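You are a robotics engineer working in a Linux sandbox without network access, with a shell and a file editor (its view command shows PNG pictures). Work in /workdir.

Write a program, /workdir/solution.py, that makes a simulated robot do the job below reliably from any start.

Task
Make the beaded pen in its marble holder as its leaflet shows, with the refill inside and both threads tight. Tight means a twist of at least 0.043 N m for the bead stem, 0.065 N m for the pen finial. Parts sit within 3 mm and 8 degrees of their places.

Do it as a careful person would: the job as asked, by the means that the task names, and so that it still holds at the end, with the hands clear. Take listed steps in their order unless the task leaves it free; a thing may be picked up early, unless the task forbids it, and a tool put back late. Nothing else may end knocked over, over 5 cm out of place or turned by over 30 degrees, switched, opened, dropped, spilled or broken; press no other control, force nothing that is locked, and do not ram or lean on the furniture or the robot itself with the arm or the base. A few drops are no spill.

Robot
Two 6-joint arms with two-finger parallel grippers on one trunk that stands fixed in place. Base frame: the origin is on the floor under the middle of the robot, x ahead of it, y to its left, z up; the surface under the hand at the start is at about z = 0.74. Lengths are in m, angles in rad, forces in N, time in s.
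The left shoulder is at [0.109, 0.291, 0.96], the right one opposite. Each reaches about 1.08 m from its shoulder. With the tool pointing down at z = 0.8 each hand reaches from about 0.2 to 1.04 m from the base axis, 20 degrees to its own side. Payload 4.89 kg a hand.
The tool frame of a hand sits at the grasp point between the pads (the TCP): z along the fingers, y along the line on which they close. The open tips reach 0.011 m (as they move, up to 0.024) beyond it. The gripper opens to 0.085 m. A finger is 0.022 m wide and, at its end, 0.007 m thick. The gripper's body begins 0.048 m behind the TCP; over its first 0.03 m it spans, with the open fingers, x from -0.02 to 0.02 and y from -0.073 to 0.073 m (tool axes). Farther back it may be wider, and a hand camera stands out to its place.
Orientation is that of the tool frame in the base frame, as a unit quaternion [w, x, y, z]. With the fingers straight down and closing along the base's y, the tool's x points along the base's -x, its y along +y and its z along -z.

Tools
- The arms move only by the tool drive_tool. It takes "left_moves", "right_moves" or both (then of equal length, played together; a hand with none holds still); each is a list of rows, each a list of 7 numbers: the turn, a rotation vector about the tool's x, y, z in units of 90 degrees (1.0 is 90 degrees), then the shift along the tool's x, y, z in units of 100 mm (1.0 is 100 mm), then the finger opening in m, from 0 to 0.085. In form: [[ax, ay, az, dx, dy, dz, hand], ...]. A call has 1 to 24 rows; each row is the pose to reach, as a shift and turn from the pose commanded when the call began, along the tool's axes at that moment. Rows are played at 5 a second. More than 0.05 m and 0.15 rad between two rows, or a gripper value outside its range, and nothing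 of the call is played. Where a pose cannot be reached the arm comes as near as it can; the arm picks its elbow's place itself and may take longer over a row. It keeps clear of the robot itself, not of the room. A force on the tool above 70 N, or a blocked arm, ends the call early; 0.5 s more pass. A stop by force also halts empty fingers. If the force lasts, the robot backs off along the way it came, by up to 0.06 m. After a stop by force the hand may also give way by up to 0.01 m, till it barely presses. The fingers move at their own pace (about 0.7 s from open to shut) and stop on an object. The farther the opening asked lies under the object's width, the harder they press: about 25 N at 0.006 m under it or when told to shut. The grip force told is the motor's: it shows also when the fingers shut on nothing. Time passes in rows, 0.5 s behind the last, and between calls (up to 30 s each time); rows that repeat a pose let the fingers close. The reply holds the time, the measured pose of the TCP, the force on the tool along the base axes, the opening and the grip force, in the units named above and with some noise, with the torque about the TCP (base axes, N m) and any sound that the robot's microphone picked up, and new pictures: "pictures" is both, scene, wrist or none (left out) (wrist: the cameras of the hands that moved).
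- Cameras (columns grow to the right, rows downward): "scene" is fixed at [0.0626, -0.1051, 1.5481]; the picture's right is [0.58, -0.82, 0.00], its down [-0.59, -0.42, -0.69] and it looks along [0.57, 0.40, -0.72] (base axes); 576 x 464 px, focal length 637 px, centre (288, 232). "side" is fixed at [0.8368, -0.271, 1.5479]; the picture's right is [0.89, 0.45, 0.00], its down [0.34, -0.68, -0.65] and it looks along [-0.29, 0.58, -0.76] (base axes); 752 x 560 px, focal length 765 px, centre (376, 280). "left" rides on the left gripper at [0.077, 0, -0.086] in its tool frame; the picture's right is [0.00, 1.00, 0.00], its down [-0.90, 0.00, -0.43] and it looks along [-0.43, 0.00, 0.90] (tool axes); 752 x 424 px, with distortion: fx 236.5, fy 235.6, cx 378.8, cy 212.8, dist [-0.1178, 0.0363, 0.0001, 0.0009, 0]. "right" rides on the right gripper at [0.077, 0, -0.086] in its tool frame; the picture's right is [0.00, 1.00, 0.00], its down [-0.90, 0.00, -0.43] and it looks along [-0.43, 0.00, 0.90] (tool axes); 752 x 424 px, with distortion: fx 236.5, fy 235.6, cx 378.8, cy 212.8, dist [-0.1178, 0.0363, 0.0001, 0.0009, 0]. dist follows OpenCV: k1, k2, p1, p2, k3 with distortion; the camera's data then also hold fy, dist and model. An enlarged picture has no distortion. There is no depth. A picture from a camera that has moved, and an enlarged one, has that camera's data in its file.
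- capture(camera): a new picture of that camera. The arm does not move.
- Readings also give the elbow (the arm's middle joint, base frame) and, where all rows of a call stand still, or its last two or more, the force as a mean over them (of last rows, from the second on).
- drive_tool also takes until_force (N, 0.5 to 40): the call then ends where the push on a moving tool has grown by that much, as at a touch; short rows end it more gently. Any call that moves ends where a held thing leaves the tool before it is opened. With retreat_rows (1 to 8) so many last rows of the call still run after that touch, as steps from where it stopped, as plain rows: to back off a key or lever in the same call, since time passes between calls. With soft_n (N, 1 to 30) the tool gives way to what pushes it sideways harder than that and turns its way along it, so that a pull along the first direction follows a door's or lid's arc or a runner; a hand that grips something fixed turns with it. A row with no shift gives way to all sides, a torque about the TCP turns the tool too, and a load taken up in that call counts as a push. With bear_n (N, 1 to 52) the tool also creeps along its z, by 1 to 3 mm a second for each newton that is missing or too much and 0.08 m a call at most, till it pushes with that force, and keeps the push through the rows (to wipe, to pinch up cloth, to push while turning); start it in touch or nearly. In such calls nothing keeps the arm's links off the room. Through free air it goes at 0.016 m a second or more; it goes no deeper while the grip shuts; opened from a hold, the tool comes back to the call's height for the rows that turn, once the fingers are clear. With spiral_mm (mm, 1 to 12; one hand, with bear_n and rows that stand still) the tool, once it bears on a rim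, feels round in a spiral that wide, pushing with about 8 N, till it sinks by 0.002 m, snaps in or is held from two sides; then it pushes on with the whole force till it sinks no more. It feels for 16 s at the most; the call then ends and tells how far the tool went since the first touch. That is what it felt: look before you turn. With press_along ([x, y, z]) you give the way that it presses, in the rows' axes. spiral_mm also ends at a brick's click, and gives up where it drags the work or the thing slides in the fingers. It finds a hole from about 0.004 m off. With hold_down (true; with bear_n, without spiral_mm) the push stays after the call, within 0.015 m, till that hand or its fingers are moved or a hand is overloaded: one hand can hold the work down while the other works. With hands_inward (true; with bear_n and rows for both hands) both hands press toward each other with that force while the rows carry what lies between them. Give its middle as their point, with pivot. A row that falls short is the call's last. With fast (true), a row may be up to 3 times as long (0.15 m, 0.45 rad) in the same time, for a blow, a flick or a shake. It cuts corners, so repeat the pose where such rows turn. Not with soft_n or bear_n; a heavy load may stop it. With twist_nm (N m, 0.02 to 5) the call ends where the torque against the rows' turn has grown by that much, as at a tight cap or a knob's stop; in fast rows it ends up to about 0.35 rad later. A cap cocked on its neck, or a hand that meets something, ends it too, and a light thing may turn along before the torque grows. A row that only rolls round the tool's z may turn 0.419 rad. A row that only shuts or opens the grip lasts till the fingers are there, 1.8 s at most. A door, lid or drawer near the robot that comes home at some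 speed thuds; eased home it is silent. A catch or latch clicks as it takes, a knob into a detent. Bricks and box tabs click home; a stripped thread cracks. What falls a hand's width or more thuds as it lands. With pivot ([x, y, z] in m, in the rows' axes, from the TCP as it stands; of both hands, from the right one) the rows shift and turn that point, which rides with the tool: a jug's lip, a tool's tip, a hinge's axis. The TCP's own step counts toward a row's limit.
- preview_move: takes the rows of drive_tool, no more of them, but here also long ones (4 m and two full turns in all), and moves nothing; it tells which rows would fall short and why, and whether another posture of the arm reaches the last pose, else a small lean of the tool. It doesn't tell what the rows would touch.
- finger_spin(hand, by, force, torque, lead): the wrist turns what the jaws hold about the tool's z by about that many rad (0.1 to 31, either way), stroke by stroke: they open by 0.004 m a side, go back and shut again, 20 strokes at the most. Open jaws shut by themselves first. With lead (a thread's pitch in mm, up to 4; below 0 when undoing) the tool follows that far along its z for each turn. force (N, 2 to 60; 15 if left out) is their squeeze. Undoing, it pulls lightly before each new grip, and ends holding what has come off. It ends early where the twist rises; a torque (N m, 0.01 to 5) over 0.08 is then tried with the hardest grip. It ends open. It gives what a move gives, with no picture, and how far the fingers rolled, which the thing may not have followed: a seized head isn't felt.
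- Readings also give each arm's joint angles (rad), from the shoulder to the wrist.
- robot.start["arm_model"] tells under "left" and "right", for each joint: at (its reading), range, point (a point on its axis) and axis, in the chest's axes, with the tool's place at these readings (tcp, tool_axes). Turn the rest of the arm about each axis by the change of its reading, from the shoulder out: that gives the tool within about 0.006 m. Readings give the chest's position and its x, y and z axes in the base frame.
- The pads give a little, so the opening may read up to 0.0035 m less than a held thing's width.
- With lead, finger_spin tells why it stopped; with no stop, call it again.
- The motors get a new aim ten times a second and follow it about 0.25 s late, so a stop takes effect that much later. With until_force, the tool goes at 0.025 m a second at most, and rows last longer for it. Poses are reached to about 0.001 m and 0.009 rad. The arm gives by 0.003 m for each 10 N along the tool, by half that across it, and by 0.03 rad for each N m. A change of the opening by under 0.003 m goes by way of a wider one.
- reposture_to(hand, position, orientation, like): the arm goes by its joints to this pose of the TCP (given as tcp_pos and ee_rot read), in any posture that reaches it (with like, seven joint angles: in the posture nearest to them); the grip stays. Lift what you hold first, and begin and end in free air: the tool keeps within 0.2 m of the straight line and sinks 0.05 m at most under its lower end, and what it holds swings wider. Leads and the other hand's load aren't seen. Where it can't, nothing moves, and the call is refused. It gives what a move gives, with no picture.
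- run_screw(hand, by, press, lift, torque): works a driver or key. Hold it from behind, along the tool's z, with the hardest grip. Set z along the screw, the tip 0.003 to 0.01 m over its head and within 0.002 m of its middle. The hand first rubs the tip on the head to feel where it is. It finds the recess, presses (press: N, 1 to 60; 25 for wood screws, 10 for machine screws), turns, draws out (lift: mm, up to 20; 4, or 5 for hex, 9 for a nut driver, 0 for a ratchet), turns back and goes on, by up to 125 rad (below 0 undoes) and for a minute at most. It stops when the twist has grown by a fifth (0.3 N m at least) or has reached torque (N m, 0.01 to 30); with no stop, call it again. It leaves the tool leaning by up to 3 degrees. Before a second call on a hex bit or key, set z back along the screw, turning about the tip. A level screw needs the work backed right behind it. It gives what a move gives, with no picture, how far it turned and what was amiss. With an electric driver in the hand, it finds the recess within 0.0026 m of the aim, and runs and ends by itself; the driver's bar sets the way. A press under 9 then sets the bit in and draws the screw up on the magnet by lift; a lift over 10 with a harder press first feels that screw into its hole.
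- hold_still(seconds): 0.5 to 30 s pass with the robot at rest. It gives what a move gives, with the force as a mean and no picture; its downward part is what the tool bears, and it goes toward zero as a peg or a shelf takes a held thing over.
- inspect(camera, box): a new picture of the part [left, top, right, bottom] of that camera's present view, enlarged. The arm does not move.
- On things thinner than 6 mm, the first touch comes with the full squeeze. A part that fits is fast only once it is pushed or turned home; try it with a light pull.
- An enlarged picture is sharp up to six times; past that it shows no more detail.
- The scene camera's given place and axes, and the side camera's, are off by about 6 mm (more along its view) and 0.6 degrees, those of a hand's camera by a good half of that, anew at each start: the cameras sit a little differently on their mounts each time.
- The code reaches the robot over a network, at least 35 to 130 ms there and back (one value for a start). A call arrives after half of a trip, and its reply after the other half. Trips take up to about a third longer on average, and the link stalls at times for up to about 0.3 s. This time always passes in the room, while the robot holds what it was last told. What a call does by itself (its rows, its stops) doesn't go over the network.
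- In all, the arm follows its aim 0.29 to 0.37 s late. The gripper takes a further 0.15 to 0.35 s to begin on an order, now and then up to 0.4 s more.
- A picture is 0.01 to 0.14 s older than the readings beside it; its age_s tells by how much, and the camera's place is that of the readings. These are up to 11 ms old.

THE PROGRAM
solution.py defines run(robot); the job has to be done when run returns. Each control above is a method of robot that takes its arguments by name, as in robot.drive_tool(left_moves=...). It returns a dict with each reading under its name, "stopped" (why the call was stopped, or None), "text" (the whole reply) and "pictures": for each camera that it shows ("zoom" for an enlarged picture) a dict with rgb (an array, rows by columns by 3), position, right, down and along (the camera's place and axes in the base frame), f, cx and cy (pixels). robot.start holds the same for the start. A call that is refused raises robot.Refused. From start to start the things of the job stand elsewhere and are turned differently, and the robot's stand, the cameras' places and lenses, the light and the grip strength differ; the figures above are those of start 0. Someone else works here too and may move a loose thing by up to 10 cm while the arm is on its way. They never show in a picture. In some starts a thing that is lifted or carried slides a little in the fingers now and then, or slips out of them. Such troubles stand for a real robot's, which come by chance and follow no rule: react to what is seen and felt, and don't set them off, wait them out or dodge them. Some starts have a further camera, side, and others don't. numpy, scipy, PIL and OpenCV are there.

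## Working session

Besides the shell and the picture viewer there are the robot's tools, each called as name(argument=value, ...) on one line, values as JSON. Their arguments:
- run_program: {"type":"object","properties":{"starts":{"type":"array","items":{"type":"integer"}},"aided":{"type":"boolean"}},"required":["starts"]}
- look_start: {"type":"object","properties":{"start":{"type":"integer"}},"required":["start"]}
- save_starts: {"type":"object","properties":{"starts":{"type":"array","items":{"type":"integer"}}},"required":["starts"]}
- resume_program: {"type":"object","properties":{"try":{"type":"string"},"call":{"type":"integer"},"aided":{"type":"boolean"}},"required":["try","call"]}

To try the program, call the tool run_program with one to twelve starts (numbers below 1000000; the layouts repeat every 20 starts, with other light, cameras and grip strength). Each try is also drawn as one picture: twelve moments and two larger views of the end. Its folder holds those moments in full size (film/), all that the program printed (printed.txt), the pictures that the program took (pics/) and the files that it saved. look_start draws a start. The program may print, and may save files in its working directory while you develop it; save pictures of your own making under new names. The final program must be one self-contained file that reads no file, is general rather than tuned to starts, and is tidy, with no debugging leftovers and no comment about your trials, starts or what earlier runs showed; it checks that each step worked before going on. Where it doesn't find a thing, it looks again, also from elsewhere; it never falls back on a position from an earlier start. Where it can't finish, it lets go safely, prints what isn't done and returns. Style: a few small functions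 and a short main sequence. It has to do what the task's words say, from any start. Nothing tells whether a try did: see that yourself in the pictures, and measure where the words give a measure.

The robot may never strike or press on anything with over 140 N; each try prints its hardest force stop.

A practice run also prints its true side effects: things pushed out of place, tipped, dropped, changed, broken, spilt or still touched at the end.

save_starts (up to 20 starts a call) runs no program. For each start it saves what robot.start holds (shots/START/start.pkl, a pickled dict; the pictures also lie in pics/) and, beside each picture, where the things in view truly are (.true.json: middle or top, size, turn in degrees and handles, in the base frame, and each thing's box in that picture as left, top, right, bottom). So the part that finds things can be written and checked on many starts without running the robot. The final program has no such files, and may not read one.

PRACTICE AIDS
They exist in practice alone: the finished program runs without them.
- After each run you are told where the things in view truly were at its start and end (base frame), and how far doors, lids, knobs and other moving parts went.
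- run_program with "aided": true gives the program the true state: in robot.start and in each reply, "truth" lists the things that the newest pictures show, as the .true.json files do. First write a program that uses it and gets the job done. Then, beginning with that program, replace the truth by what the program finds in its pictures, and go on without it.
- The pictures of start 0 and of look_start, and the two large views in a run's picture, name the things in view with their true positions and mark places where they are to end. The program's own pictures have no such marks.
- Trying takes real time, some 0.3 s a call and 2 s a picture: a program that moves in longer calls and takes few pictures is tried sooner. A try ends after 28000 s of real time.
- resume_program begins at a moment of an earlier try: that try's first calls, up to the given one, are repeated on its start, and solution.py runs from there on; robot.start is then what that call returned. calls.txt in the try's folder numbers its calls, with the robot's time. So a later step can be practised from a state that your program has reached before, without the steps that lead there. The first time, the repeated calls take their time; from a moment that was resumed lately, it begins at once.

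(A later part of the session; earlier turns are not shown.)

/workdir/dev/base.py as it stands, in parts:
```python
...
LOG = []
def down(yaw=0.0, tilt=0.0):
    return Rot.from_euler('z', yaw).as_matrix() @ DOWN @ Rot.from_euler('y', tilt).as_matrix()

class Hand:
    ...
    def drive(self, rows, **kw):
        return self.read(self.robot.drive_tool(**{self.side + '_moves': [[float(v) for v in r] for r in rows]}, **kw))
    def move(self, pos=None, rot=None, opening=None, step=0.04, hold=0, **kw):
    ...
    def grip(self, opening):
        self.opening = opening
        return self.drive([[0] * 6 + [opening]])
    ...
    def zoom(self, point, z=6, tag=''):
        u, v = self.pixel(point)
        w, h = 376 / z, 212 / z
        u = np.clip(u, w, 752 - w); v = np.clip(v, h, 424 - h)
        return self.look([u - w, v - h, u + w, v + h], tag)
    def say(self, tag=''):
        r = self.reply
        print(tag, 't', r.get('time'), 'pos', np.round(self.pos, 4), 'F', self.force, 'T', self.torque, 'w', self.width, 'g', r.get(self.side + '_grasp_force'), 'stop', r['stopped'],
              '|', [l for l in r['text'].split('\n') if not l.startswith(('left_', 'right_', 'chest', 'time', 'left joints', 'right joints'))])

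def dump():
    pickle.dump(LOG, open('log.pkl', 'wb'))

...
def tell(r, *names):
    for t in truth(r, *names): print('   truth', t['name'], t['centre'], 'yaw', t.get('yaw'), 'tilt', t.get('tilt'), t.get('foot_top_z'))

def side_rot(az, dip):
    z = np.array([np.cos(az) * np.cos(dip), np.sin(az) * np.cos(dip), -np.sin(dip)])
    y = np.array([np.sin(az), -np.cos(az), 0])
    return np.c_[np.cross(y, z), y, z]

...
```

```bash
cd /workdir; cat > dev/e7.py <<'E'
def run(robot):
    L = Hand(robot, 'left'); R = Hand(robot, 'right')
    T = {'brass1': (0.622, 0.105, .008), 'teal': (0.721, 0.248, .01), 'pink': (0.599, 0.034, .012), 'daisy': (0.718, 0.092, .016), 'purple': (0.668, 0.126, .012), 'white': (0.479, 0.246, .01), 'brass2': (0.456, 0.16, .008), 'finial': (0.541, 0.265, .014)}
    def show(*n):
        r = robot.inspect(camera='side', box=[370, 260, 470, 380]); tell(r, *n); return r
    H = np.array([0.635, 0.23, 0.803])
    L.move([0.635, 0.23, 0.97], down(0), opening=0.03)
    R.grip(0.04); Q = R.rot.copy(); R.move(R.pos - 0.06 * Q[:, 2]); R.move([0.56, -0.22, 1.0], side_rot(0.35, 0.2))
    p0 = L.pos.copy(); c = np.zeros(3)
    for d in [(0,0,0),(0,0,0),(0,0,0),(.001,0,0),(.001,0,0),(-.001,0,0),(-.001,0,0),(0,.0005,0),(0,.0005,0),(0,-.001,0),(0,0,.01),(0,0,-.01)]:
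        c += d
        L.drive([[0, 0, 0, *(down(0).T @ d * 10), 0.03]])
        print('cmd', np.round(c * 1000, 1), 'err', np.round((L.pos - p0 - c) * 1000, 1), 't', L.reply['time'])
    seat = 0.836
    for n, (x, y, h) in T.items():
        Q = down(0)
        L.move([x, y, 0.96], Q, opening=0.03)
        L.move([x, y, 0.79], Q); L.zoom([x, y, 0.745], 6, n + ' look')
        L.move([x, y, 0.766], Q); L.grip(0.0); L.say(n + ' grip')
        L.move([x, y, 0.96], Q)
        P = np.array([0.635, 0.23, 0.92 + 0.026 + 0.012])
        if n == 'finial': break
        L.move(P, Q); L.say('over'); L.zoom(P - [0, 0, 0.04], 5, n + ' over')
        if n in ('brass1', 'pink', 'white'):
            L.move(P, down(1.57)); L.zoom(P - [0, 0, 0.04], 5, n + ' over90'); L.move(P, Q)
        L.move([0.635, 0.23, max(seat + 0.0265, 0.92 - 0.044)], Q, step=0.005, until_force=2.5); L.say('down')
        L.zoom(L.pos - [0, 0, 0.025], 5, n + ' down')
        L.grip(0.03); L.move([0.635, 0.23, 0.96], Q)
        show('stem', 'holder', n[:5])
        seat += h
    dump()
E
cat dev/base.py dev/e7.py > solution.py
```

```text
(no output)
```

resume_program(try="runs/006_start0", call=91, aided=true)

```text
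start 0: the program ran to its end; ended at 332 s after 122 calls; force stops 0; side effects: pn finial is still touched; picture: runs/009_start0/film.png
truly, at the start (base frame, m): pen barrel middle [0.691, 0.394, 0.783], turned -74.0 degrees; ink refill middle [0.648, 0.382, 0.777], turned -74.0 degrees; brass spacer bead middle [0.622, 0.105, 0.744], turned 107.0 degrees; teal clay bead middle [0.721, 0.248, 0.745], turned 135.0 degrees; pink clay bead middle [0.599, 0.034, 0.746], turned 158.0 degrees; daisy clay bead middle [0.718, 0.092, 0.748], turned 82.0 degrees; purple clay bead middle [0.668, 0.126, 0.746], turned 6.0 degrees; white clay bead middle [0.479, 0.246, 0.745], turned 58.0 degrees; brass spacer bead middle [0.456, 0.16, 0.744], turned 58.0 degrees; bead stem middle [0.605, 0.369, 0.818], turned -74.0 degrees; pen finial middle [0.541, 0.265, 0.747], turned -136.0 degrees; earring box middle [0.525, -0.058, 0.749], turned -86.0 degrees; pink mailer left inner wall middle [0.543, -0.143, 0.741], turned to -0.0 degrees (shut 90.0, open 0.0); pendant box middle [0.635, -0.058, 0.749], turned -86.0 degrees; pink mailer left wall top middle [0.543, -0.174, 0.741], turned to -0.0 degrees (shut 90.0, open 0.0); pen parts block middle [0.648, 0.382, 0.757], turned -74.0 degrees
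truly, at the end (base frame, m): pen barrel middle [0.635, 0.23, 0.785], turned -79.0 degrees; brass spacer bead middle [0.634, 0.231, 0.84], turned 88.0 degrees; teal clay bead middle [0.633, 0.231, 0.849], turned 127.0 degrees; pink clay bead middle [0.744, -0.001, 0.748], turned -122.0 degrees; daisy clay bead middle [0.798, 0.185, 0.748], turned 26.0 degrees; purple clay bead middle [0.732, -0.014, 0.748], turned -47.0 degrees; white clay bead middle [0.784, 0.099, 0.747], turned -28.0 degrees; brass spacer bead middle [0.791, 0.125, 0.746], turned -17.0 degrees; bead stem middle [0.633, 0.232, 0.869], turned -54.0 degrees; pen finial middle [0.542, 0.267, 0.942], turned -136.0 degrees; marble pen holder middle [0.635, 0.23, 0.761], turned -90.0 degrees; pen parts block middle [0.648, 0.381, 0.757], turned -74.0 degrees; pink mailer left outer wall middle [0.543, -0.205, 0.741], turned to -0.0 degrees (shut 90.0, open 0.0); pink mailer left wall top middle [0.543, -0.174, 0.741], turned to -0.0 degrees (shut 90.0, open 0.0); pink mailer left back ear middle [0.621, -0.214, 0.741], turned to 0.0 degrees (shut 90.0, open 0.0); pink mailer left inner wall middle [0.543, -0.143, 0.741], turned to -0.0 degrees (shut 90.0, open 0.0)
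truly, parts that move: pink mailer left inner wall turns from 90 (shut) to 0 (open) degrees: -0 at the start, -0 to -0 on the way, -0 at the end; pink mailer left wall top turns from 90 (shut) to 0 (open) degrees: -0 at the start, -0 to -0 on the way, -0 at the end; pink mailer left outer wall turns from 90 (shut) to 0 (open) degrees: -0 at the start, -0 to -0 on the way, -0 at the end; pink mailer left back ear turns from 90 (shut) to 0 (open) degrees: 0 at the start, 0 to 0 on the way, 0 at the end; pink mailer left front ear turns from 90 (shut) to 0 (open) degrees: -0 at the start, -0 to -0 on the way, -0 at the end
rce on the tool changed by as much as was asked; the commanded pose now lies on the row's line, as far along as the tool got | ["stopped in row 5 (left hand): the force on the tool changed by as much as was asked; the commanded pose now lies on the row's line, as far along as the tool got"]
   truth purple clay bead [0.732, -0.014, 0.748] yaw -47.0 tilt 90 [0.74, 0.756]
   truth bead stem [0.633, 0.232, 0.869] yaw -52.0 tilt 2 [0.817, 0.92]
   truth marble pen holder [0.635, 0.23, 0.761] yaw -90.0 tilt 0 [0.74, 0.782]
white grip t 297.6 pos [0.4795 0.2446 0.7655] F [0.2 0.1 0.3] T [-0.04 -0.03 -0.01] w 0.0155 g 24.6 stop None | []
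over t 300.8 pos [0.6347 0.2283 0.9558] F [ 0.3  0.1 -0.4] T [-0.01  0.   -0.02] w 0.0155 g 24.5 stop None | []
down t 308.8 pos [0.6353 0.23   0.9453] F [ 0.5 -0.7  0.4] T [-0.02  0.    0.02] w 0.0155 g 25.0 stop stopped in row 5 (left hand): the force on the tool changed by as much as was asked; the commanded pose now lies on the row's line, as far along as the tool got | ["stopped in row 5 (left hand): the force on the tool changed by as much as was asked; the commanded pose now lies on the row's line, as far along as the tool got"]
   truth white clay bead [0.784, 0.099, 0.747] yaw -28.0 tilt 37 [0.737, 0.757]
   truth bead stem [0.633, 0.232, 0.869] yaw -53.0 tilt 2 [0.817, 0.92]
   truth marble pen holder [0.635, 0.23, 0.761] yaw -90.0 tilt 0 [0.74, 0.782]
brass2 grip t 316.9 pos [0.4566 0.1594 0.7657] F [ 0.2 -0.2 -0.9] T [ 0.03 -0.03 -0.01] w 0.0125 g 25.1 stop None | []
over t 320.4 pos [0.6345 0.2303 0.959 ] F [-0.1  0.1  0.7] T [ 0.   -0.03  0.  ] w 0.0125 g 24.6 stop None | []
down t 322.1 pos [0.6354 0.2295 0.9453] F [ 0.1 -0.2 -0.1] T [ 0.   -0.02  0.  ] w 0.0125 g 25.1 stop stopped in row 5 (left hand): the force on the tool changed by as much as was asked; the commanded pose now lies on the row's line, as far along as the tool got | ["stopped in row 5 (left hand): the force on the tool changed by as much as was asked; the commanded pose now lies on the row's line, as far along as the tool got"]
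   truth brass spacer bead [0.634, 0.231, 0.84] yaw 88.0 tilt 2 [0.836, 0.844]
   truth brass spacer bead [0.791, 0.125, 0.746] yaw -17.0 tilt 90 [0.74, 0.752]
   truth bead stem [0.633, 0.232, 0.869] yaw -54.0 tilt 2 [0.817, 0.92]
   truth marble pen holder [0.635, 0.23, 0.761] yaw -90.0 tilt 0 [0.74, 0.782]
finial grip t 330.0 pos [0.541  0.2648 0.766 ] F [ 0.4  0.2 -0.8] T [0.01 0.03 0.  ] w 0.0132 g 25.0 stop None | []
```

```bash
cd /workdir; R=runs/009_start0; cat $R/printed.txt | grep -v holder | cut -c1-130 | head -34; ls $R/pics | grep png | tr '\n' ' '; tail -1 $R/calls.txt
```

```text
cmd [0. 0. 0.] err [ 0.1  0.3 -0.2] t 198.4
cmd [0. 0. 0.] err [ 0.1  0.3 -0.2] t 199.3
cmd [0. 0. 0.] err [ 0.1  0.3 -0.2] t 200.2
cmd [1. 0. 0.] err [-0.2  1.1  0. ] t 201.1
cmd [2. 0. 0.] err [0.7 1.3 0. ] t 202.1
cmd [1. 0. 0.] err [ 0.3  1.6 -0.1] t 203.0
cmd [0. 0. 0.] err [ 0.6  0.9 -0.1] t 203.9
cmd [0.  0.5 0. ] err [ 0.6  0.4 -0.1] t 204.8
cmd [0. 1. 0.] err [ 0.7  1.5 -0.2] t 205.7
cmd [0. 0. 0.] err [0.2 1.  0.1] t 206.6
cmd [ 0.  0. 10.] err [-0.2  0.5  0.5] t 207.5
cmd [0. 0. 0.] err [ 0.6  1.6 -0.3] t 208.5
brass1 grip t 214.0 pos [0.6219 0.1047 0.7665] F [-0.5  0.  -0.3] T [ 0.01 -0.01  0.03] w 0.0126 g 24.6 stop None | []
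over t 217.2 pos [0.636  0.2295 0.9579] F [-0.3 -0.6  0.2] T [ 0.01 -0.01 -0.06] w 0.0126 g 24.9 stop None | []
down t 227.7 pos [0.6343 0.2294 0.8754] F [0.8 0.  0.2] T [ 0.04  0.02 -0.01] w 0.0126 g 25.0 stop None | []
   truth brass spacer bead [0.635, 0.229, 0.84] yaw 93.0 tilt 0 [0.836, 0.844]
   truth brass spacer bead [0.456, 0.16, 0.744] yaw 58.0 tilt 0 [0.74, 0.748]
   truth bead stem [0.635, 0.23, 0.869] yaw -49.0 tilt 0 [0.817, 0.92]
teal grip t 236.2 pos [0.7215 0.2474 0.7661] F [ 0.  -0.4  0. ] T [-0.04 -0.02 -0.01] w 0.0145 g 24.6 stop None | []
over t 239.2 pos [0.6371 0.2276 0.9572] F [-0.3 -0.3  0.7] T [-0.04 -0.05  0.  ] w 0.0145 g 24.6 stop None | []
down t 243.6 pos [0.6333 0.2315 0.8749] F [ 0.7 -0.2 -0.1] T [ 0.   -0.03  0.01] w 0.0145 g 25.0 stop None | []
   truth teal clay bead [0.633, 0.231, 0.849] yaw 132.0 tilt 2 [0.844, 0.854]
   truth bead stem [0.633, 0.232, 0.869] yaw -50.0 tilt 2 [0.817, 0.92]
pink grip t 252.4 pos [0.5997 0.034  0.7664] F [ 1.  -0.7  0.3] T [-0.01  0.    0.01] w 0.0168 g 24.6 stop None | []
over t 255.9 pos [0.6365 0.2296 0.9557] F [ 0.5  0.5 -0.1] T [0.02 0.03 0.01] w 0.0168 g 24.9 stop None | []
down t 263.8 pos [0.6355 0.2305 0.9466] F [-0.2 -0.9  1.1] T [-0.01  0.    0.  ] w 0.0168 g 24.8 stop stopped in row 5 (left hand)
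   truth pink clay bead [0.744, -0.001, 0.748] yaw -122.0 tilt 90 [0.74, 0.756]
   truth bead stem [0.633, 0.231, 0.869] yaw -50.0 tilt 1 [0.817, 0.92]
   truth pink mailer left outer wall [0.543, -0.205, 0.741] yaw None tilt None None
   truth pink mailer left wall top [0.543, -0.174, 0.741] yaw None tilt None None
   truth pink mailer left back ear [0.621, -0.214, 0.741] yaw None tilt None None
   truth pink mailer left inner wall [0.543, -0.143, 0.741] yaw None tilt None None
daisy grip t 272.0 pos [0.7174 0.0911 0.7659] F [ 1.3  0.1 -0.7] T [-0.02 -0.07 -0.03] w 0.0189 g 24.5 stop None | []
over t 275.4 pos [0.633  0.2302 0.9589] F [0.  0.4 0.2] T [ 0.    0.   -0.01] w 0.0189 g 24.3 stop None | []
133_zoom.png 138_zoom.png 140_zoom.png 144_zoom.png 147_zoom.png 150_zoom.png 156_zoom.png 158_zoom.png 161_zoom.png 165_zoom.png 170_zoom.png 172_zoom.png 176_zoom.png 179_zoom.png 182_zoom.png 187_zoom.png 189_zoom.png 193_zoom.png 196_zoom.png 201_zoom.png 203_zoom.png 206_zoom.png 210_zoom.png 215_zoom.png 217_zoom.png 221_zoom.png 224_zoom.png 227_zoom.png 232_zoom.png 234_zoom.png 237_zoom.png 241_zoom.png 213 331.7 s drive_tool
```

```bash
cd /workdir; cat > dev/showlog.py <<'E'
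import sys, pickle
from PIL import Image, ImageDraw
def show(items, out='pics/m.png', cols=4, scale=0.6, crop=None):
    ims=[]
    for tag,rgb in items:
        im=Image.fromarray(rgb)
        if crop: im=im.crop(crop)
        im=im.resize((int(im.width*scale),int(im.height*scale)),Image.LANCZOS)
        ImageDraw.Draw(im).text((3,3),tag,fill=(255,255,0)); ims.append(im)
    w=max(i.width for i in ims);h=max(i.height for i in ims)
    W=Image.new('RGB',(w*cols,h*((len(ims)+cols-1)//cols)))
    for j,im in enumerate(ims): W.paste(im,((j%cols)*w,(j//cols)*h))
    W.save(out)
E
python3 -c "
import sys; sys.path.insert(0,'dev')
from showlog import *
L=pickle.load(open('runs/009_start0/log.pkl','rb'))
show([(l['tag'],l['pic']['rgb']) for l in L if 'over' in l['tag'] or l['tag'] in ('brass1 down','teal down')],cols=6,scale=0.95,crop=(226,0,526,421))
"
```

```text
(no output)
```

View /workdir/pics/m.png

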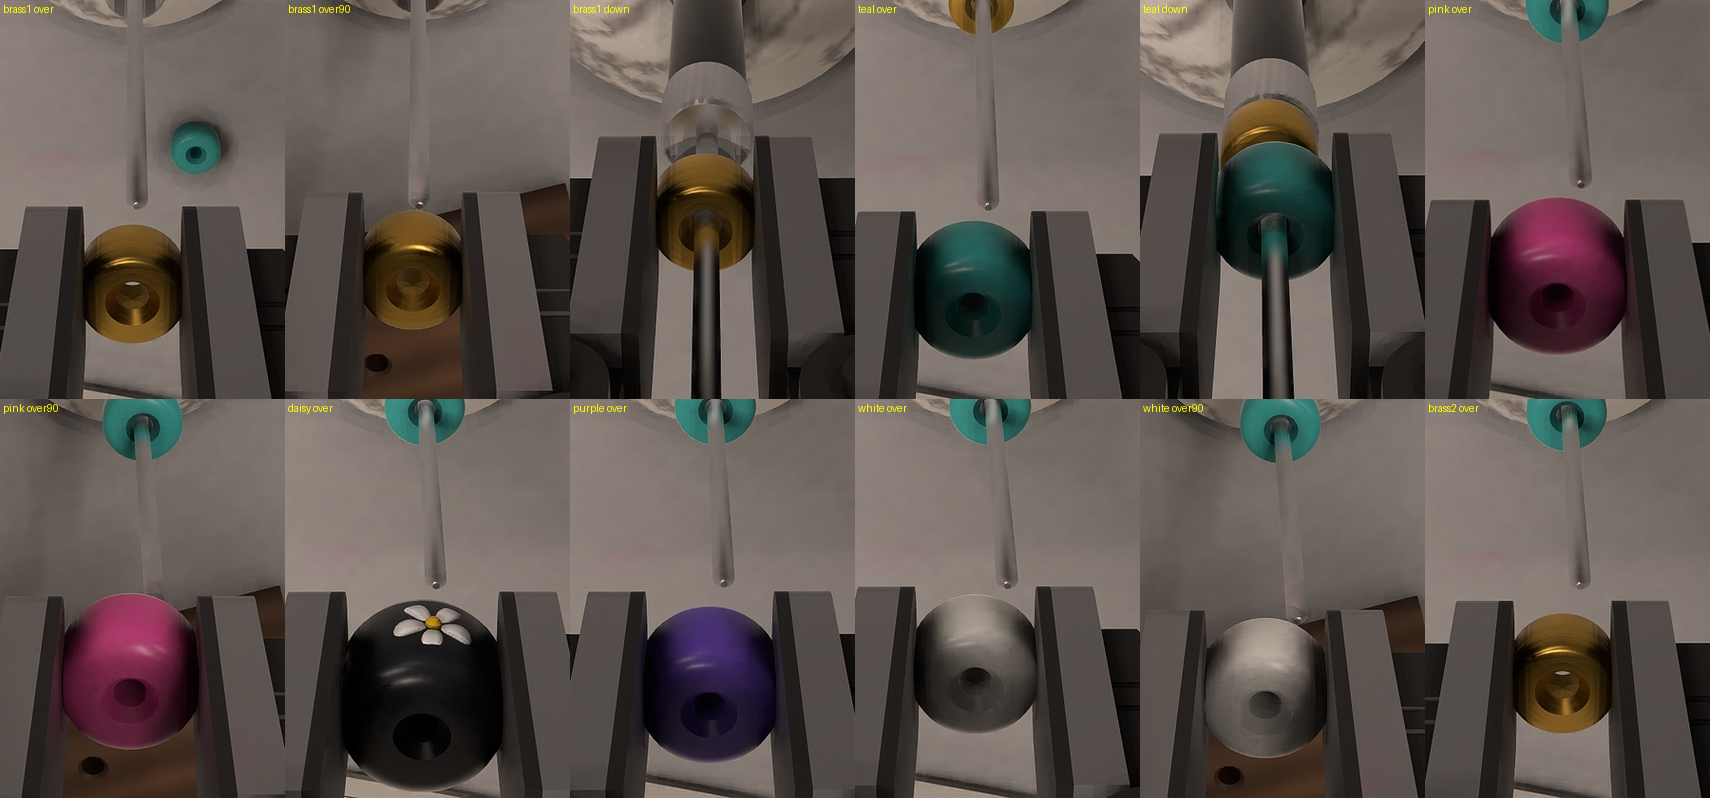

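```bash
cd /workdir; cat > dev/vis.py <<'E'
import numpy as np, cv2
from scipy.ndimage import map_coordinates
from scipy.optimize import least_squares
from scipy.spatial.transform import Rotation as Rot
X, Y, Z = np.eye(3)

def unit(v):
    return v / np.linalg.norm(v, axis=-1, keepdims=True)

class View:
    def __init__(self, pic, mount=np.zeros(6)):
        self.pic, self.rgb = pic, pic['rgb']
        self.f = np.array([pic['f'], pic.get('fy', pic['f'])])
        self.centre = np.array([pic['cx'], pic['cy']]) - 0.5
        self.dist = np.array(pic.get('dist', np.zeros(5)), float)
        self.given = Rot.from_matrix([pic['right'], pic['down'], pic['along']]).as_matrix()
        self.remount(mount)
        self._slopes = None
    def remount(self, mount):
        self.pos = self.pic['position'] + mount[:3] @ self.given
        self.axes = Rot.from_rotvec(mount[3:]).as_matrix() @ self.given
        return self
    def project(self, points):
        c = (np.asarray(points) - self.pos) @ self.axes.T
        u = c[..., :2] / np.maximum(c[..., 2:], 1e-3)
        r2 = (u * u).sum(-1, keepdims=True)
        return u * (1 + self.dist[0] * r2 + self.dist[1] * r2 * r2) * self.f + self.centre
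    def slopes(self):
        if self._slopes is None:
            g = cv2.GaussianBlur(np.log(self.rgb.astype(np.float32) + 15), (0, 0), 1.0)
            self._slopes = cv2.Sobel(g, -1, 1, 0) / 8, cv2.Sobel(g, -1, 0, 1) / 8
        return self._slopes
    def edge(self, px, normals):
        m = px.astype(np.float32)
        gx, gy = (cv2.remap(g, m[..., 0], m[..., 1], cv2.INTER_LINEAR) for g in self.slopes())
        nx, ny = normals[:, None, :1], normals[:, None, 1:]
        return np.maximum(np.linalg.norm(gx * nx + gy * ny, axis=-1) - np.linalg.norm(gx * ny - gy * nx, axis=-1), 0)

def frame(axis):
    u = unit(np.cross(axis, X if abs(axis[0]) < 0.8 else Y))
    return u, np.cross(axis, u)

def ring(centre, radius, axis=Z, n=48):
    u, v = frame(axis)
    a = np.linspace(0, 2 * np.pi, n, endpoint=False)[:, None]
    return np.stack([centre + radius * (np.cos(a) * u + np.sin(a) * v), np.cos(a) * v - np.sin(a) * u], 1)

def outline(view, foot, profile, axis=Z, n=96):
    P = np.concatenate([ring(foot + h * axis, r, axis, 72)[:, 0] for r, h in profile])
    px = view.project(P)
    k = cv2.convexHull(px.astype(np.float32), returnPoints=False)[:, 0]
    k = np.r_[k, k[0]]
    s = np.r_[0, np.cumsum(np.linalg.norm(np.diff(px[k], axis=0), axis=1))]
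    t = np.linspace(0, s[-1], n, endpoint=False)
    Q = np.stack([np.interp(t, s, P[k, i]) for i in range(3)], 1)
    ray = unit(Q - view.pos)
    d = np.roll(ray, -1, 0) - np.roll(ray, 1, 0)
    return np.stack([Q, unit(d)], 1)

def normals(view, edges):
    px = view.project(edges[:, 0])
    t = unit(view.project(edges[:, 0] + 1e-4 * edges[:, 1]) - px)
    return px, np.stack([t[:, 1], -t[:, 0]], 1)

def peaks(view, px, n, reach):
    steps = np.arange(-reach, reach + 0.01, 0.25)
    e = view.edge(px[:, None] + steps[:, None] * n[:, None], n)
    k = (e * (1 - 0.4 * (steps / reach) ** 2)).argmax(1)
    strength = e[np.arange(len(k)), k]
    return steps[k], strength * (k > 0) * (k < len(steps) - 1)

def draw(view, edges, colour=(0, 255, 0), img=None, scale=1):
    img = cv2.resize(view.rgb, None, fx=scale, fy=scale, interpolation=cv2.INTER_CUBIC) if img is None else img
    for p in view.project(edges[:, 0]):
        cv2.circle(img, tuple(np.round((p + .5) * scale - .5).astype(int).tolist()), 1 if scale > 1 else 0, colour, -1)
    return img
E
cat > dev/t1.py <<'E'
import sys,pickle; sys.path.insert(0,'dev')
from vis import *; from showlog import show
np.set_printoptions(precision=2,suppress=True,linewidth=150)
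L=pickle.load(open('runs/003_start0/log.pkl','rb'))
H=np.array([.635,.23,.782])
def gn(view,fn,x0,reaches=(12,6,3,2)):
    x=np.array(x0,float)
    for reach in reaches:
        e=fn(x); px,n=normals(view,e); off,st=peaks(view,px,n,reach); tgt=px+off[:,None]*n
        w=st/(st+0.02)
        r=least_squares(lambda x:((view.project(fn(x)[:,0])-tgt)*n).sum(1)*w,x,loss='cauchy',f_scale=reach/5,x_scale=1e-3); x=r.x
    return x,np.median(np.abs(r.fun))
out=[]
for l in L:
    if l['tag']=='holder' and 'dist' not in l['pic']:
        v=View(l['pic'])
        f=lambda x:ring(np.r_[x[:2],.7805],x[2],n=90)
        x,e=gn(v,f,[.635,.23,.0063],(8,4,2,2)); print('bore',(x-[.635,.23,0])*1000,e)
        f2=lambda y:ring(np.r_[x[:2],y[0]],y[1],n=90)
        y,e=gn(v,f2,[.782,.0079],(4,3,2)); print('   chamfer',y*1000,e)
        f3=lambda y:ring(np.r_[x[:2],y[0]],y[1],n=120)
        y3,e=gn(v,f3,[.756,.04],(14,8,4,2)); print('   outer',y3*1000,e)
        img=draw(v,f(x)); draw(v,f2(y),img=img); draw(v,f3(y3),img=img); out.append(('h',img))
        print('   tcp-cam', l['rot'].T@(v.pos-l['pos'])*1000)
show(out,cols=3,scale=0.8)
E
python3 dev/t1.py
```

```text
bore [ 0.47 -0.54  6.62] 0.2100245209011867
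   chamfer [781.98   8.01] 0.03638391800721054
   outer [760.12  37.61] 0.02275542221344056
   tcp-cam [ 76.33  -0.03 -86.15]
bore [0.39 0.27 6.3 ] 0.16868016468156857
   chamfer [782.19   7.81] 0.10885131351684724
   outer [756.01  41.41] 0.0
   tcp-cam [ 76.62  -0.52 -86.49]
bore [-0.85 -0.08  6.19] 0.023113170416853127
   chamfer [781.97   7.68] 0.02149845033866251
   outer [759.05  38.97] 0.08560255847362216
   tcp-cam [ 77.17   0.42 -85.96]
```

```bash
cd /workdir; cat > dev/e8.py <<'E'
def run(robot):
    L = Hand(robot, 'left')
    T = {}
    L.move([0.70, 0.22, 1.09], down(0, 0.35), opening=0.085)
    for box in (None, [141, 35, 611, 300]):
        r = robot.capture(camera='left') if box is None else robot.inspect(camera='left', box=box)
        LOG.append(dict(tag='survey', pic=list(r['pictures'].values())[0], pos=L.pos, rot=L.rot, truth=r['truth']))
    for t in LOG[0]['truth']:
        if any(k in t['name'] for k in ('finial', 'white', 'daisy', 'holder', 'block')):
            L.zoom(t['centre'], 6, t['name'])
    dump()
E
cat dev/base.py dev/e8.py > solution.py
```

```text
(no output)
```

run_program(starts=[101,102,103,107,110,114,116,119], aided=true)

```text
start 101: the program ran to its end; ended at 3 s after 6 calls; force stops 0; side effects: none; picture: runs/010_start101/film.png
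truly, at the start (base frame, m): pen barrel middle [0.806, 0.345, 0.783], turned -80.0 degrees; ink refill middle [0.762, 0.337, 0.777], turned -80.0 degrees; brass spacer bead middle [0.601, 0.225, 0.744], turned 148.0 degrees; teal clay bead middle [0.806, 0.114, 0.745], turned 64.0 degrees; pink clay bead middle [0.649, 0.341, 0.746], turned -75.0 degrees; daisy clay bead middle [0.656, 0.202, 0.748], turned 88.0 degrees; purple clay bead middle [0.606, 0.395, 0.746], turned -38.0 degrees; white clay bead middle [0.85, 0.25, 0.745], turned -127.0 degrees; brass spacer bead middle [0.678, 0.072, 0.744], turned 122.0 degrees; bead stem middle [0.718, 0.33, 0.818], turned -80.0 degrees; pen finial middle [0.838, 0.205, 0.747], turned 173.0 degrees; earring box middle [0.625, -0.058, 0.749], turned -86.0 degrees; pink mailer left inner wall middle [0.643, -0.143, 0.741], turned to -0.0 degrees (shut 90.0, open 0.0); pink mailer left wall top middle [0.643, -0.174, 0.741], turned to -0.0 degrees (shut 90.0, open 0.0); pendant box middle [0.735, -0.058, 0.749], turned -86.0 degrees; pink mailer left front ear middle [0.565, -0.214, 0.741], turned to -0.0 degrees (shut 90.0, open 0.0)
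truly, at the end (base frame, m): pen barrel middle [0.806, 0.345, 0.783], turned -80.0 degrees; ink refill middle [0.762, 0.337, 0.777], turned -80.0 degrees; brass spacer bead middle [0.601, 0.225, 0.744], turned 148.0 degrees; teal clay bead middle [0.806, 0.114, 0.745], turned 64.0 degrees; pink clay bead middle [0.649, 0.341, 0.746], turned -75.0 degrees; daisy clay bead middle [0.656, 0.202, 0.748], turned 88.0 degrees; purple clay bead middle [0.606, 0.395, 0.746], turned -38.0 degrees; white clay bead middle [0.85, 0.25, 0.745], turned -127.0 degrees; brass spacer bead middle [0.678, 0.072, 0.744], turned 122.0 degrees; bead stem middle [0.718, 0.33, 0.818], turned -80.0 degrees; pen finial middle [0.838, 0.205, 0.747], turned 173.0 degrees; earring box middle [0.625, -0.058, 0.749], turned -86.0 degrees; pink mailer left inner wall middle [0.643, -0.143, 0.741], turned to -0.0 degrees (shut 90.0, open 0.0); pink mailer left wall top middle [0.643, -0.174, 0.741], turned to -0.0 degrees (shut 90.0, open 0.0); pendant box middle [0.735, -0.058, 0.749], turned -86.0 degrees; pink mailer left front ear middle [0.565, -0.214, 0.741], turned to -0.0 degrees (shut 90.0, open 0.0)
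truly, parts that move: pink mailer left inner wall turns from 90 (shut) to 0 (open) degrees: -0 at the start, -0 to -0 on the way, -0 at the end; pink mailer left wall top turns from 90 (shut) to 0 (open) degrees: -0 at the start, -0 to -0 on the way, -0 at the end; pink mailer left front ear turns from 90 (shut) to 0 (open) degrees: -0 at the start, -0 to -0 on the way, -0 at the end

start 102: the program ran to its end; ended at 3 s after 7 calls; force stops 0; side effects: none; picture: runs/010_start102/film.png
truly, at the start (base frame, m): pen barrel middle [0.798, 0.332, 0.783], turned -93.0 degrees; ink refill middle [0.754, 0.334, 0.777], turned -93.0 degrees; brass spacer bead middle [0.764, 0.188, 0.744], turned -82.0 degrees; teal clay bead middle [0.898, 0.096, 0.745], turned -131.0 degrees; pink clay bead middle [0.728, 0.059, 0.746], turned 1.0 degrees; daisy clay bead middle [0.655, 0.188, 0.748], turned 96.0 degrees; purple clay bead middle [0.887, 0.478, 0.746], turned -36.0 degrees; white clay bead middle [0.917, 0.186, 0.745], turned -151.0 degrees; brass spacer bead middle [0.821, 0.041, 0.744], turned 47.0 degrees; bead stem middle [0.709, 0.337, 0.818], turned -93.0 degrees; pen finial middle [0.767, 0.253, 0.747], turned 148.0 degrees; pen parts block middle [0.754, 0.334, 0.757], turned -93.0 degrees; pink mailer left front ear middle [0.665, -0.215, 0.741], turned to -0.0 degrees (shut 90.0, open 0.0); earring box middle [0.725, -0.058, 0.749], turned -86.0 degrees; pink mailer left inner wall middle [0.743, -0.143, 0.741], turned to -0.0 degrees (shut 90.0, open 0.0); pink mailer left wall top middle [0.743, -0.174, 0.741], turned to -0.0 degrees (shut 90.0, open 0.0)
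truly, at the end (base frame, m): pen barrel middle [0.798, 0.332, 0.783], turned -93.0 degrees; ink refill middle [0.754, 0.334, 0.777], turned -93.0 degrees; brass spacer bead middle [0.764, 0.188, 0.744], turned -82.0 degrees; teal clay bead middle [0.898, 0.096, 0.745], turned -131.0 degrees; pink clay bead middle [0.728, 0.059, 0.746], turned 1.0 degrees; daisy clay bead middle [0.655, 0.188, 0.748], turned 96.0 degrees; purple clay bead middle [0.887, 0.478, 0.746], turned -36.0 degrees; white clay bead middle [0.917, 0.186, 0.745], turned -151.0 degrees; brass spacer bead middle [0.821, 0.041, 0.744], turned 47.0 degrees; bead stem middle [0.709, 0.337, 0.818], turned -93.0 degrees; pen finial middle [0.767, 0.253, 0.747], turned 148.0 degrees; pink mailer left front ear middle [0.665, -0.215, 0.741], turned to -0.0 degrees (shut 90.0, open 0.0); earring box middle [0.725, -0.058, 0.749], turned -86.0 degrees; pink mailer left inner wall middle [0.743, -0.143, 0.741], turned to -0.0 degrees (shut 90.0, open 0.0); pink mailer left wall top middle [0.743, -0.174, 0.741], turned to -0.0 degrees (shut 90.0, open 0.0); pen parts block middle [0.754, 0.334, 0.757], turned -93.0 degrees
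truly, parts that move: pink mailer left front ear turns from 90 (shut) to 0 (open) degrees: -0 at the start, -0 to -0 on the way, -0 at the end; pink mailer left inner wall turns from 90 (shut) to 0 (open) degrees: -0 at the start, -0 to -0 on the way, -0 at the end; pink mailer left wall top turns from 90 (shut) to 0 (open) degrees: -0 at the start, -0 to -0 on the way, -0 at the end

start 103: the program ran to its end; ended at 3 s after 7 calls; force stops 0; side effects: none; picture: runs/010_start103/film.png
truly, at the start (base frame, m): pen barrel middle [0.543, 0.4, 0.783], turned -98.0 degrees; ink refill middle [0.499, 0.406, 0.777], turned -98.0 degrees; brass spacer bead middle [0.416, 0.219, 0.744], turned -3.0 degrees; teal clay bead middle [0.411, 0.285, 0.745], turned -141.0 degrees; pink clay bead middle [0.344, 0.299, 0.746], turned -96.0 degrees; daisy clay bead middle [0.593, 0.333, 0.748], turned 43.0 degrees; purple clay bead middle [0.592, 0.113, 0.746], turned 86.0 degrees; white clay bead middle [0.535, 0.046, 0.745], turned 168.0 degrees; brass spacer bead middle [0.438, 0.152, 0.744], turned -55.0 degrees; bead stem middle [0.454, 0.412, 0.818], turned -98.0 degrees; pen finial middle [0.451, 0.062, 0.747], turned -102.0 degrees; pendant box middle [0.535, -0.058, 0.749], turned -86.0 degrees; earring box middle [0.425, -0.058, 0.749], turned -86.0 degrees; marble pen holder middle [0.535, 0.23, 0.761], turned -90.0 degrees; pink mailer left inner wall middle [0.443, -0.143, 0.741], turned to -0.0 degrees (shut 90.0, open 0.0); pink mailer left wall top middle [0.443, -0.174, 0.741], turned to -0.0 degrees (shut 90.0, open 0.0)
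truly, at the end (base frame, m): pen barrel middle [0.543, 0.4, 0.783], turned -98.0 degrees; ink refill middle [0.499, 0.406, 0.777], turned -98.0 degrees; brass spacer bead middle [0.416, 0.219, 0.744], turned -3.0 degrees; teal clay bead middle [0.411, 0.285, 0.745], turned -141.0 degrees; pink clay bead middle [0.344, 0.299, 0.746], turned -96.0 degrees; daisy clay bead middle [0.593, 0.333, 0.748], turned 43.0 degrees; purple clay bead middle [0.592, 0.113, 0.746], turned 86.0 degrees; white clay bead middle [0.535, 0.046, 0.745], turned 168.0 degrees; brass spacer bead middle [0.438, 0.152, 0.744], turned -55.0 degrees; bead stem middle [0.454, 0.412, 0.818], turned -98.0 degrees; pen finial middle [0.451, 0.062, 0.747], turned -102.0 degrees; pendant box middle [0.535, -0.058, 0.749], turned -86.0 degrees; pen leaflet middle [0.772, 0.343, 0.873], turned -102.0 degrees; earring box middle [0.425, -0.058, 0.749], turned -86.0 degrees; marble pen holder middle [0.535, 0.23, 0.761], turned -90.0 degrees; pink mailer left inner wall middle [0.443, -0.143, 0.741], turned to -0.0 degrees (shut 90.0, open 0.0)
truly, parts that move: pink mailer left inner wall turns from 90 (shut) to 0 (open) degrees: -0 at the start, -0 to -0 on the way, -0 at the end; pink mailer left wall top turns from 90 (shut) to 0 (open) degrees: -0 at the start, -0 to -0 on the way, -0 at the end

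start 107: the program ran to its end; ended at 4 s after 7 calls; force stops 0; side effects: none; picture: runs/010_start107/film.png
truly, at the start (base frame, m): pen barrel middle [0.609, 0.442, 0.783], turned -113.0 degrees; ink refill middle [0.567, 0.459, 0.777], turned -113.0 degrees; brass spacer bead middle [0.736, 0.157, 0.744], turned -157.0 degrees; teal clay bead middle [0.481, 0.306, 0.745], turned 154.0 degrees; pink clay bead middle [0.631, 0.129, 0.746], turned 121.0 degrees; daisy clay bead middle [0.484, 0.21, 0.748], turned 169.0 degrees; purple clay bead middle [0.489, 0.14, 0.746], turned 153.0 degrees; white clay bead middle [0.477, 0.095, 0.745], turned -151.0 degrees; brass spacer bead middle [0.587, 0.151, 0.744], turned 10.0 degrees; bead stem middle [0.526, 0.477, 0.818], turned -113.0 degrees; pen finial middle [0.587, 0.569, 0.747], turned 1.0 degrees; pen parts block middle [0.567, 0.459, 0.757], turned -113.0 degrees; earring box middle [0.525, 0.042, 0.749], turned -86.0 degrees; pendant box middle [0.635, 0.042, 0.749], turned -86.0 degrees; pink mailer left inner wall middle [0.543, -0.043, 0.741], turned to -0.0 degrees (shut 90.0, open 0.0); pink mailer left wall top middle [0.543, -0.074, 0.741], turned to -0.0 degrees (shut 90.0, open 0.0)
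truly, at the end (base frame, m): pen barrel middle [0.609, 0.442, 0.783], turned -113.0 degrees; ink refill middle [0.567, 0.459, 0.777], turned -113.0 degrees; brass spacer bead middle [0.736, 0.157, 0.744], turned -157.0 degrees; teal clay bead middle [0.481, 0.306, 0.745], turned 154.0 degrees; pink clay bead middle [0.631, 0.129, 0.746], turned 121.0 degrees; daisy clay bead middle [0.484, 0.21, 0.748], turned 169.0 degrees; purple clay bead middle [0.489, 0.14, 0.746], turned 153.0 degrees; white clay bead middle [0.477, 0.095, 0.745], turned -151.0 degrees; brass spacer bead middle [0.587, 0.151, 0.744], turned 10.0 degrees; bead stem middle [0.526, 0.477, 0.818], turned -113.0 degrees; pen finial middle [0.587, 0.569, 0.747], turned 1.0 degrees; earring box middle [0.525, 0.042, 0.749], turned -86.0 degrees; pendant box middle [0.635, 0.042, 0.749], turned -86.0 degrees; pink mailer left inner wall middle [0.543, -0.043, 0.741], turned to -0.0 degrees (shut 90.0, open 0.0); pink mailer left wall top middle [0.543, -0.074, 0.741], turned to -0.0 degrees (shut 90.0, open 0.0); marble pen holder middle [0.635, 0.33, 0.761], turned -90.0 degrees
truly, parts that move: pink mailer left inner wall turns from 90 (shut) to 0 (open) degrees: -0 at the start, -0 to -0 on the way, -0 at the end; pink mailer left wall top turns from 90 (shut) to 0 (open) degrees: -0 at the start, -0 to -0 on the way, -0 at the end

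start 110: the program ran to its end; ended at 4 s after 7 calls; force stops 0; side effects: none; picture: runs/010_start110/film.png
truly, at the start (base frame, m): pen barrel middle [0.491, 0.355, 0.783], turned -78.0 degrees; ink refill middle [0.447, 0.346, 0.777], turned -78.0 degrees; brass spacer bead middle [0.642, 0.262, 0.744], turned -90.0 degrees; teal clay bead middle [0.431, 0.022, 0.745], turned -137.0 degrees; pink clay bead middle [0.423, 0.095, 0.746], turned 59.0 degrees; daisy clay bead middle [0.608, 0.275, 0.748], turned -122.0 degrees; purple clay bead middle [0.466, 0.141, 0.746], turned 2.0 degrees; white clay bead middle [0.493, 0.081, 0.745], turned -176.0 degrees; brass spacer bead middle [0.331, 0.372, 0.744], turned 157.0 degrees; bead stem middle [0.403, 0.337, 0.818], turned -78.0 degrees; pen finial middle [0.517, 0.157, 0.747], turned -52.0 degrees; pen parts block middle [0.447, 0.346, 0.757], turned -78.0 degrees; earring box middle [0.425, -0.058, 0.749], turned -86.0 degrees; pendant box middle [0.535, -0.058, 0.749], turned -86.0 degrees; marble pen holder middle [0.535, 0.23, 0.761], turned -90.0 degrees; pink mailer left inner wall middle [0.443, -0.143, 0.741], turned to -0.0 degrees (shut 90.0, open 0.0)
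truly, at the end (base frame, m): pen barrel middle [0.491, 0.355, 0.783], turned -78.0 degrees; ink refill middle [0.447, 0.346, 0.777], turned -78.0 degrees; brass spacer bead middle [0.642, 0.262, 0.744], turned -90.0 degrees; teal clay bead middle [0.431, 0.022, 0.745], turned -137.0 degrees; pink clay bead middle [0.423, 0.095, 0.746], turned 59.0 degrees; daisy clay bead middle [0.608, 0.275, 0.748], turned -122.0 degrees; purple clay bead middle [0.466, 0.141, 0.746], turned 2.0 degrees; white clay bead middle [0.493, 0.081, 0.745], turned -176.0 degrees; brass spacer bead middle [0.331, 0.372, 0.744], turned 157.0 degrees; bead stem middle [0.403, 0.337, 0.818], turned -78.0 degrees; pen finial middle [0.517, 0.157, 0.747], turned -52.0 degrees; pen leaflet middle [0.819, 0.242, 0.873], turned -102.0 degrees; earring box middle [0.425, -0.058, 0.749], turned -86.0 degrees; pendant box middle [0.535, -0.058, 0.749], turned -86.0 degrees; marble pen holder middle [0.535, 0.23, 0.761], turned -90.0 degrees; pink mailer left inner wall middle [0.443, -0.143, 0.741], turned to -0.0 degrees (shut 90.0, open 0.0)
truly, parts that move: pink mailer left inner wall turns from 90 (shut) to 0 (open) degrees: -0 at the start, -0 to -0 on the way, -0 at the end

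start 114: the program ran to its end; ended at 3 s after 6 calls; force stops 0; side effects: none; picture: runs/010_start114/film.png
truly, at the start (base frame, m): pen barrel middle [0.658, 0.454, 0.783], turned -86.0 degrees; ink refill middle [0.613, 0.451, 0.777], turned -86.0 degrees; brass spacer bead middle [0.727, 0.379, 0.744], turned 152.0 degrees; teal clay bead middle [0.519, 0.146, 0.745], turned -85.0 degrees; pink clay bead middle [0.799, 0.292, 0.746], turned -155.0 degrees; daisy clay bead middle [0.614, 0.247, 0.748], turned -124.0 degrees; purple clay bead middle [0.671, 0.359, 0.746], turned 96.0 degrees; white clay bead middle [0.736, 0.411, 0.745], turned 174.0 degrees; brass spacer bead middle [0.567, 0.24, 0.744], turned -62.0 degrees; bead stem middle [0.568, 0.447, 0.818], turned -86.0 degrees; pen finial middle [0.502, 0.097, 0.747], turned 65.0 degrees; earring box middle [0.575, -0.008, 0.749], turned -86.0 degrees; pen parts block middle [0.613, 0.451, 0.757], turned -86.0 degrees; pink mailer left inner wall middle [0.593, -0.093, 0.741], turned to -0.0 degrees (shut 90.0, open 0.0); pendant box middle [0.685, -0.008, 0.749], turned -86.0 degrees; pink mailer left wall top middle [0.593, -0.124, 0.741], turned to -0.0 degrees (shut 90.0, open 0.0)
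truly, at the end (base frame, m): pen barrel middle [0.658, 0.454, 0.783], turned -86.0 degrees; ink refill middle [0.613, 0.451, 0.777], turned -86.0 degrees; brass spacer bead middle [0.727, 0.379, 0.744], turned 152.0 degrees; teal clay bead middle [0.519, 0.146, 0.745], turned -85.0 degrees; pink clay bead middle [0.799, 0.292, 0.746], turned -155.0 degrees; daisy clay bead middle [0.614, 0.247, 0.748], turned -124.0 degrees; purple clay bead middle [0.671, 0.359, 0.746], turned 96.0 degrees; white clay bead middle [0.736, 0.411, 0.745], turned 174.0 degrees; brass spacer bead middle [0.567, 0.24, 0.744], turned -62.0 degrees; bead stem middle [0.568, 0.447, 0.818], turned -86.0 degrees; pen finial middle [0.502, 0.097, 0.747], turned 65.0 degrees; earring box middle [0.575, -0.008, 0.749], turned -86.0 degrees; pink mailer left inner wall middle [0.593, -0.093, 0.741], turned to -0.0 degrees (shut 90.0, open 0.0); pendant box middle [0.685, -0.008, 0.749], turned -86.0 degrees; pink mailer left wall top middle [0.593, -0.124, 0.741], turned to -0.0 degrees (shut 90.0, open 0.0); pink mailer left outer wall middle [0.593, -0.155, 0.741], turned to -0.0 degrees (shut 90.0, open 0.0)
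truly, parts that move: pink mailer left inner wall turns from 90 (shut) to 0 (open) degrees: -0 at the start, -0 to -0 on the way, -0 at the end; pink mailer left wall top turns from 90 (shut) to 0 (open) degrees: -0 at the start, -0 to -0 on the way, -0 at the end; pink mailer left outer wall turns from 90 (shut) to 0 (open) degrees: -0 at the start, -0 to -0 on the way, -0 at the end

start 116: the program ran to its end; ended at 4 s after 7 calls; force stops 0; side effects: none; picture: runs/010_start116/film.png
truly, at the start (base frame, m): pen barrel middle [0.668, 0.403, 0.783], turned -62.0 degrees; ink refill middle [0.629, 0.381, 0.777], turned -62.0 degrees; brass spacer bead middle [0.616, 0.033, 0.744], turned 149.0 degrees; teal clay bead middle [0.664, 0.142, 0.745], turned -142.0 degrees; pink clay bead middle [0.571, 0.153, 0.746], turned -87.0 degrees; daisy clay bead middle [0.566, 0.295, 0.748], turned -83.0 degrees; purple clay bead middle [0.777, 0.099, 0.746], turned -165.0 degrees; white clay bead middle [0.809, 0.152, 0.745], turned 72.0 degrees; brass spacer bead middle [0.561, 0.108, 0.744], turned 115.0 degrees; bead stem middle [0.589, 0.36, 0.818], turned -62.0 degrees; pen finial middle [0.738, 0.153, 0.747], turned 14.0 degrees; pen parts block middle [0.629, 0.381, 0.757], turned -62.0 degrees; earring box middle [0.625, -0.058, 0.749], turned -86.0 degrees; pink mailer left inner wall middle [0.643, -0.143, 0.741], turned to -0.0 degrees (shut 90.0, open 0.0); pink mailer left front ear middle [0.565, -0.214, 0.741], turned to -0.0 degrees (shut 90.0, open 0.0); pink mailer left wall top middle [0.643, -0.174, 0.741], turned to -0.0 degrees (shut 90.0, open 0.0)
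truly, at the end (base frame, m): pen barrel middle [0.668, 0.403, 0.783], turned -62.0 degrees; ink refill middle [0.629, 0.381, 0.777], turned -62.0 degrees; brass spacer bead middle [0.616, 0.033, 0.744], turned 149.0 degrees; teal clay bead middle [0.664, 0.142, 0.745], turned -142.0 degrees; pink clay bead middle [0.571, 0.153, 0.746], turned -87.0 degrees; daisy clay bead middle [0.566, 0.295, 0.748], turned -83.0 degrees; purple clay bead middle [0.777, 0.099, 0.746], turned -165.0 degrees; white clay bead middle [0.809, 0.152, 0.745], turned 72.0 degrees; brass spacer bead middle [0.561, 0.108, 0.744], turned 115.0 degrees; bead stem middle [0.589, 0.36, 0.818], turned -62.0 degrees; pen finial middle [0.738, 0.153, 0.747], turned 14.0 degrees; earring box middle [0.625, -0.058, 0.749], turned -86.0 degrees; marble pen holder middle [0.735, 0.23, 0.761], turned -90.0 degrees; pink mailer left inner wall middle [0.643, -0.143, 0.741], turned to -0.0 degrees (shut 90.0, open 0.0); pink mailer left front ear middle [0.565, -0.214, 0.741], turned to -0.0 degrees (shut 90.0, open 0.0); pink mailer left wall top middle [0.643, -0.174, 0.741], turned to -0.0 degrees (shut 90.0, open 0.0)
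truly, parts that move: pink mailer left inner wall turns from 90 (shut) to 0 (open) degrees: -0 at the start, -0 to -0 on the way, -0 at the end; pink mailer left front ear turns from 90 (shut) to 0 (open) degrees: -0 at the start, -0 to -0 on the way, -0 at the end; pink mailer left wall top turns from 90 (shut) to 0 (open) degrees: -0 at the start, -0 to -0 on the way, -0 at the end

start 119: the program ran to its end; ended at 4 s after 6 calls; force stops 0; side effects: none; picture: runs/010_start119/film.png
truly, at the start (base frame, m): pen barrel middle [0.676, 0.384, 0.783], turned -82.0 degrees; ink refill middle [0.632, 0.378, 0.777], turned -82.0 degrees; brass spacer bead middle [0.629, 0.308, 0.744], turned 92.0 degrees; teal clay bead middle [0.554, 0.038, 0.745], turned 26.0 degrees; pink clay bead middle [0.635, 0.112, 0.746], turned 89.0 degrees; daisy clay bead middle [0.601, 0.151, 0.748], turned -28.0 degrees; purple clay bead middle [0.69, 0.296, 0.746], turned -95.0 degrees; white clay bead middle [0.474, 0.122, 0.745], turned 147.0 degrees; brass spacer bead middle [0.631, 0.077, 0.744], turned 88.0 degrees; bead stem middle [0.587, 0.371, 0.818], turned -82.0 degrees; pen finial middle [0.603, 0.11, 0.747], turned 91.0 degrees; earring box middle [0.525, -0.058, 0.749], turned -86.0 degrees; pink mailer left inner wall middle [0.543, -0.143, 0.741], turned to -0.0 degrees (shut 90.0, open 0.0); pendant box middle [0.635, -0.058, 0.749], turned -86.0 degrees; pink mailer left wall top middle [0.543, -0.174, 0.741], turned to -0.0 degrees (shut 90.0, open 0.0); pink mailer left outer wall middle [0.543, -0.205, 0.741], turned to -0.0 degrees (shut 90.0, open 0.0)
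truly, at the end (base frame, m): pen barrel middle [0.676, 0.384, 0.783], turned -82.0 degrees; ink refill middle [0.632, 0.378, 0.777], turned -82.0 degrees; brass spacer bead middle [0.629, 0.308, 0.744], turned 92.0 degrees; teal clay bead middle [0.554, 0.038, 0.745], turned 26.0 degrees; pink clay bead middle [0.635, 0.112, 0.746], turned 89.0 degrees; daisy clay bead middle [0.601, 0.151, 0.748], turned -28.0 degrees; purple clay bead middle [0.69, 0.296, 0.746], turned -95.0 degrees; white clay bead middle [0.474, 0.122, 0.745], turned 147.0 degrees; brass spacer bead middle [0.631, 0.077, 0.744], turned 88.0 degrees; bead stem middle [0.587, 0.371, 0.818], turned -82.0 degrees; pen finial middle [0.603, 0.11, 0.747], turned 91.0 degrees; earring box middle [0.525, -0.058, 0.749], turned -86.0 degrees; pink mailer left inner wall middle [0.543, -0.143, 0.741], turned to -0.0 degrees (shut 90.0, open 0.0); pendant box middle [0.635, -0.058, 0.749], turned -86.0 degrees; pink mailer left wall top middle [0.543, -0.174, 0.741], turned to -0.0 degrees (shut 90.0, open 0.0); pink mailer left outer wall middle [0.543, -0.205, 0.741], turned to -0.0 degrees (shut 90.0, open 0.0)
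truly, parts that move: pink mailer left inner wall turns from 90 (shut) to 0 (open) degrees: -0 at the start, -0 to -0 on the way, -0 at the end; pink mailer left wall top turns from 90 (shut) to 0 (open) degrees: -0 at the start, -0 to -0 on the way, -0 at the end; pink mailer left outer wall turns from 90 (shut) to 0 (open) degrees: -0 at the start, -0 to -0 on the way, -0 at the end
```

```bash
cd /workdir; ls runs; python3 -c "
import sys,glob; sys.path.insert(0,'dev')
from showlog import *
it=[]
for f in sorted(glob.glob('runs/*start1??/log.pkl')):
    L=pickle.load(open(f,'rb')); it.append((f[5:-8],L[1]['pic']['rgb']))
show(it,cols=3,scale=0.8)
"
```

```text
002_start0
003_start0
004_start0
005_start0
006_start0
007_start0
008_start0
009_start0
010_start101
010_start102
010_start103
010_start107
010_start110
010_start114
010_start116
010_start119
```

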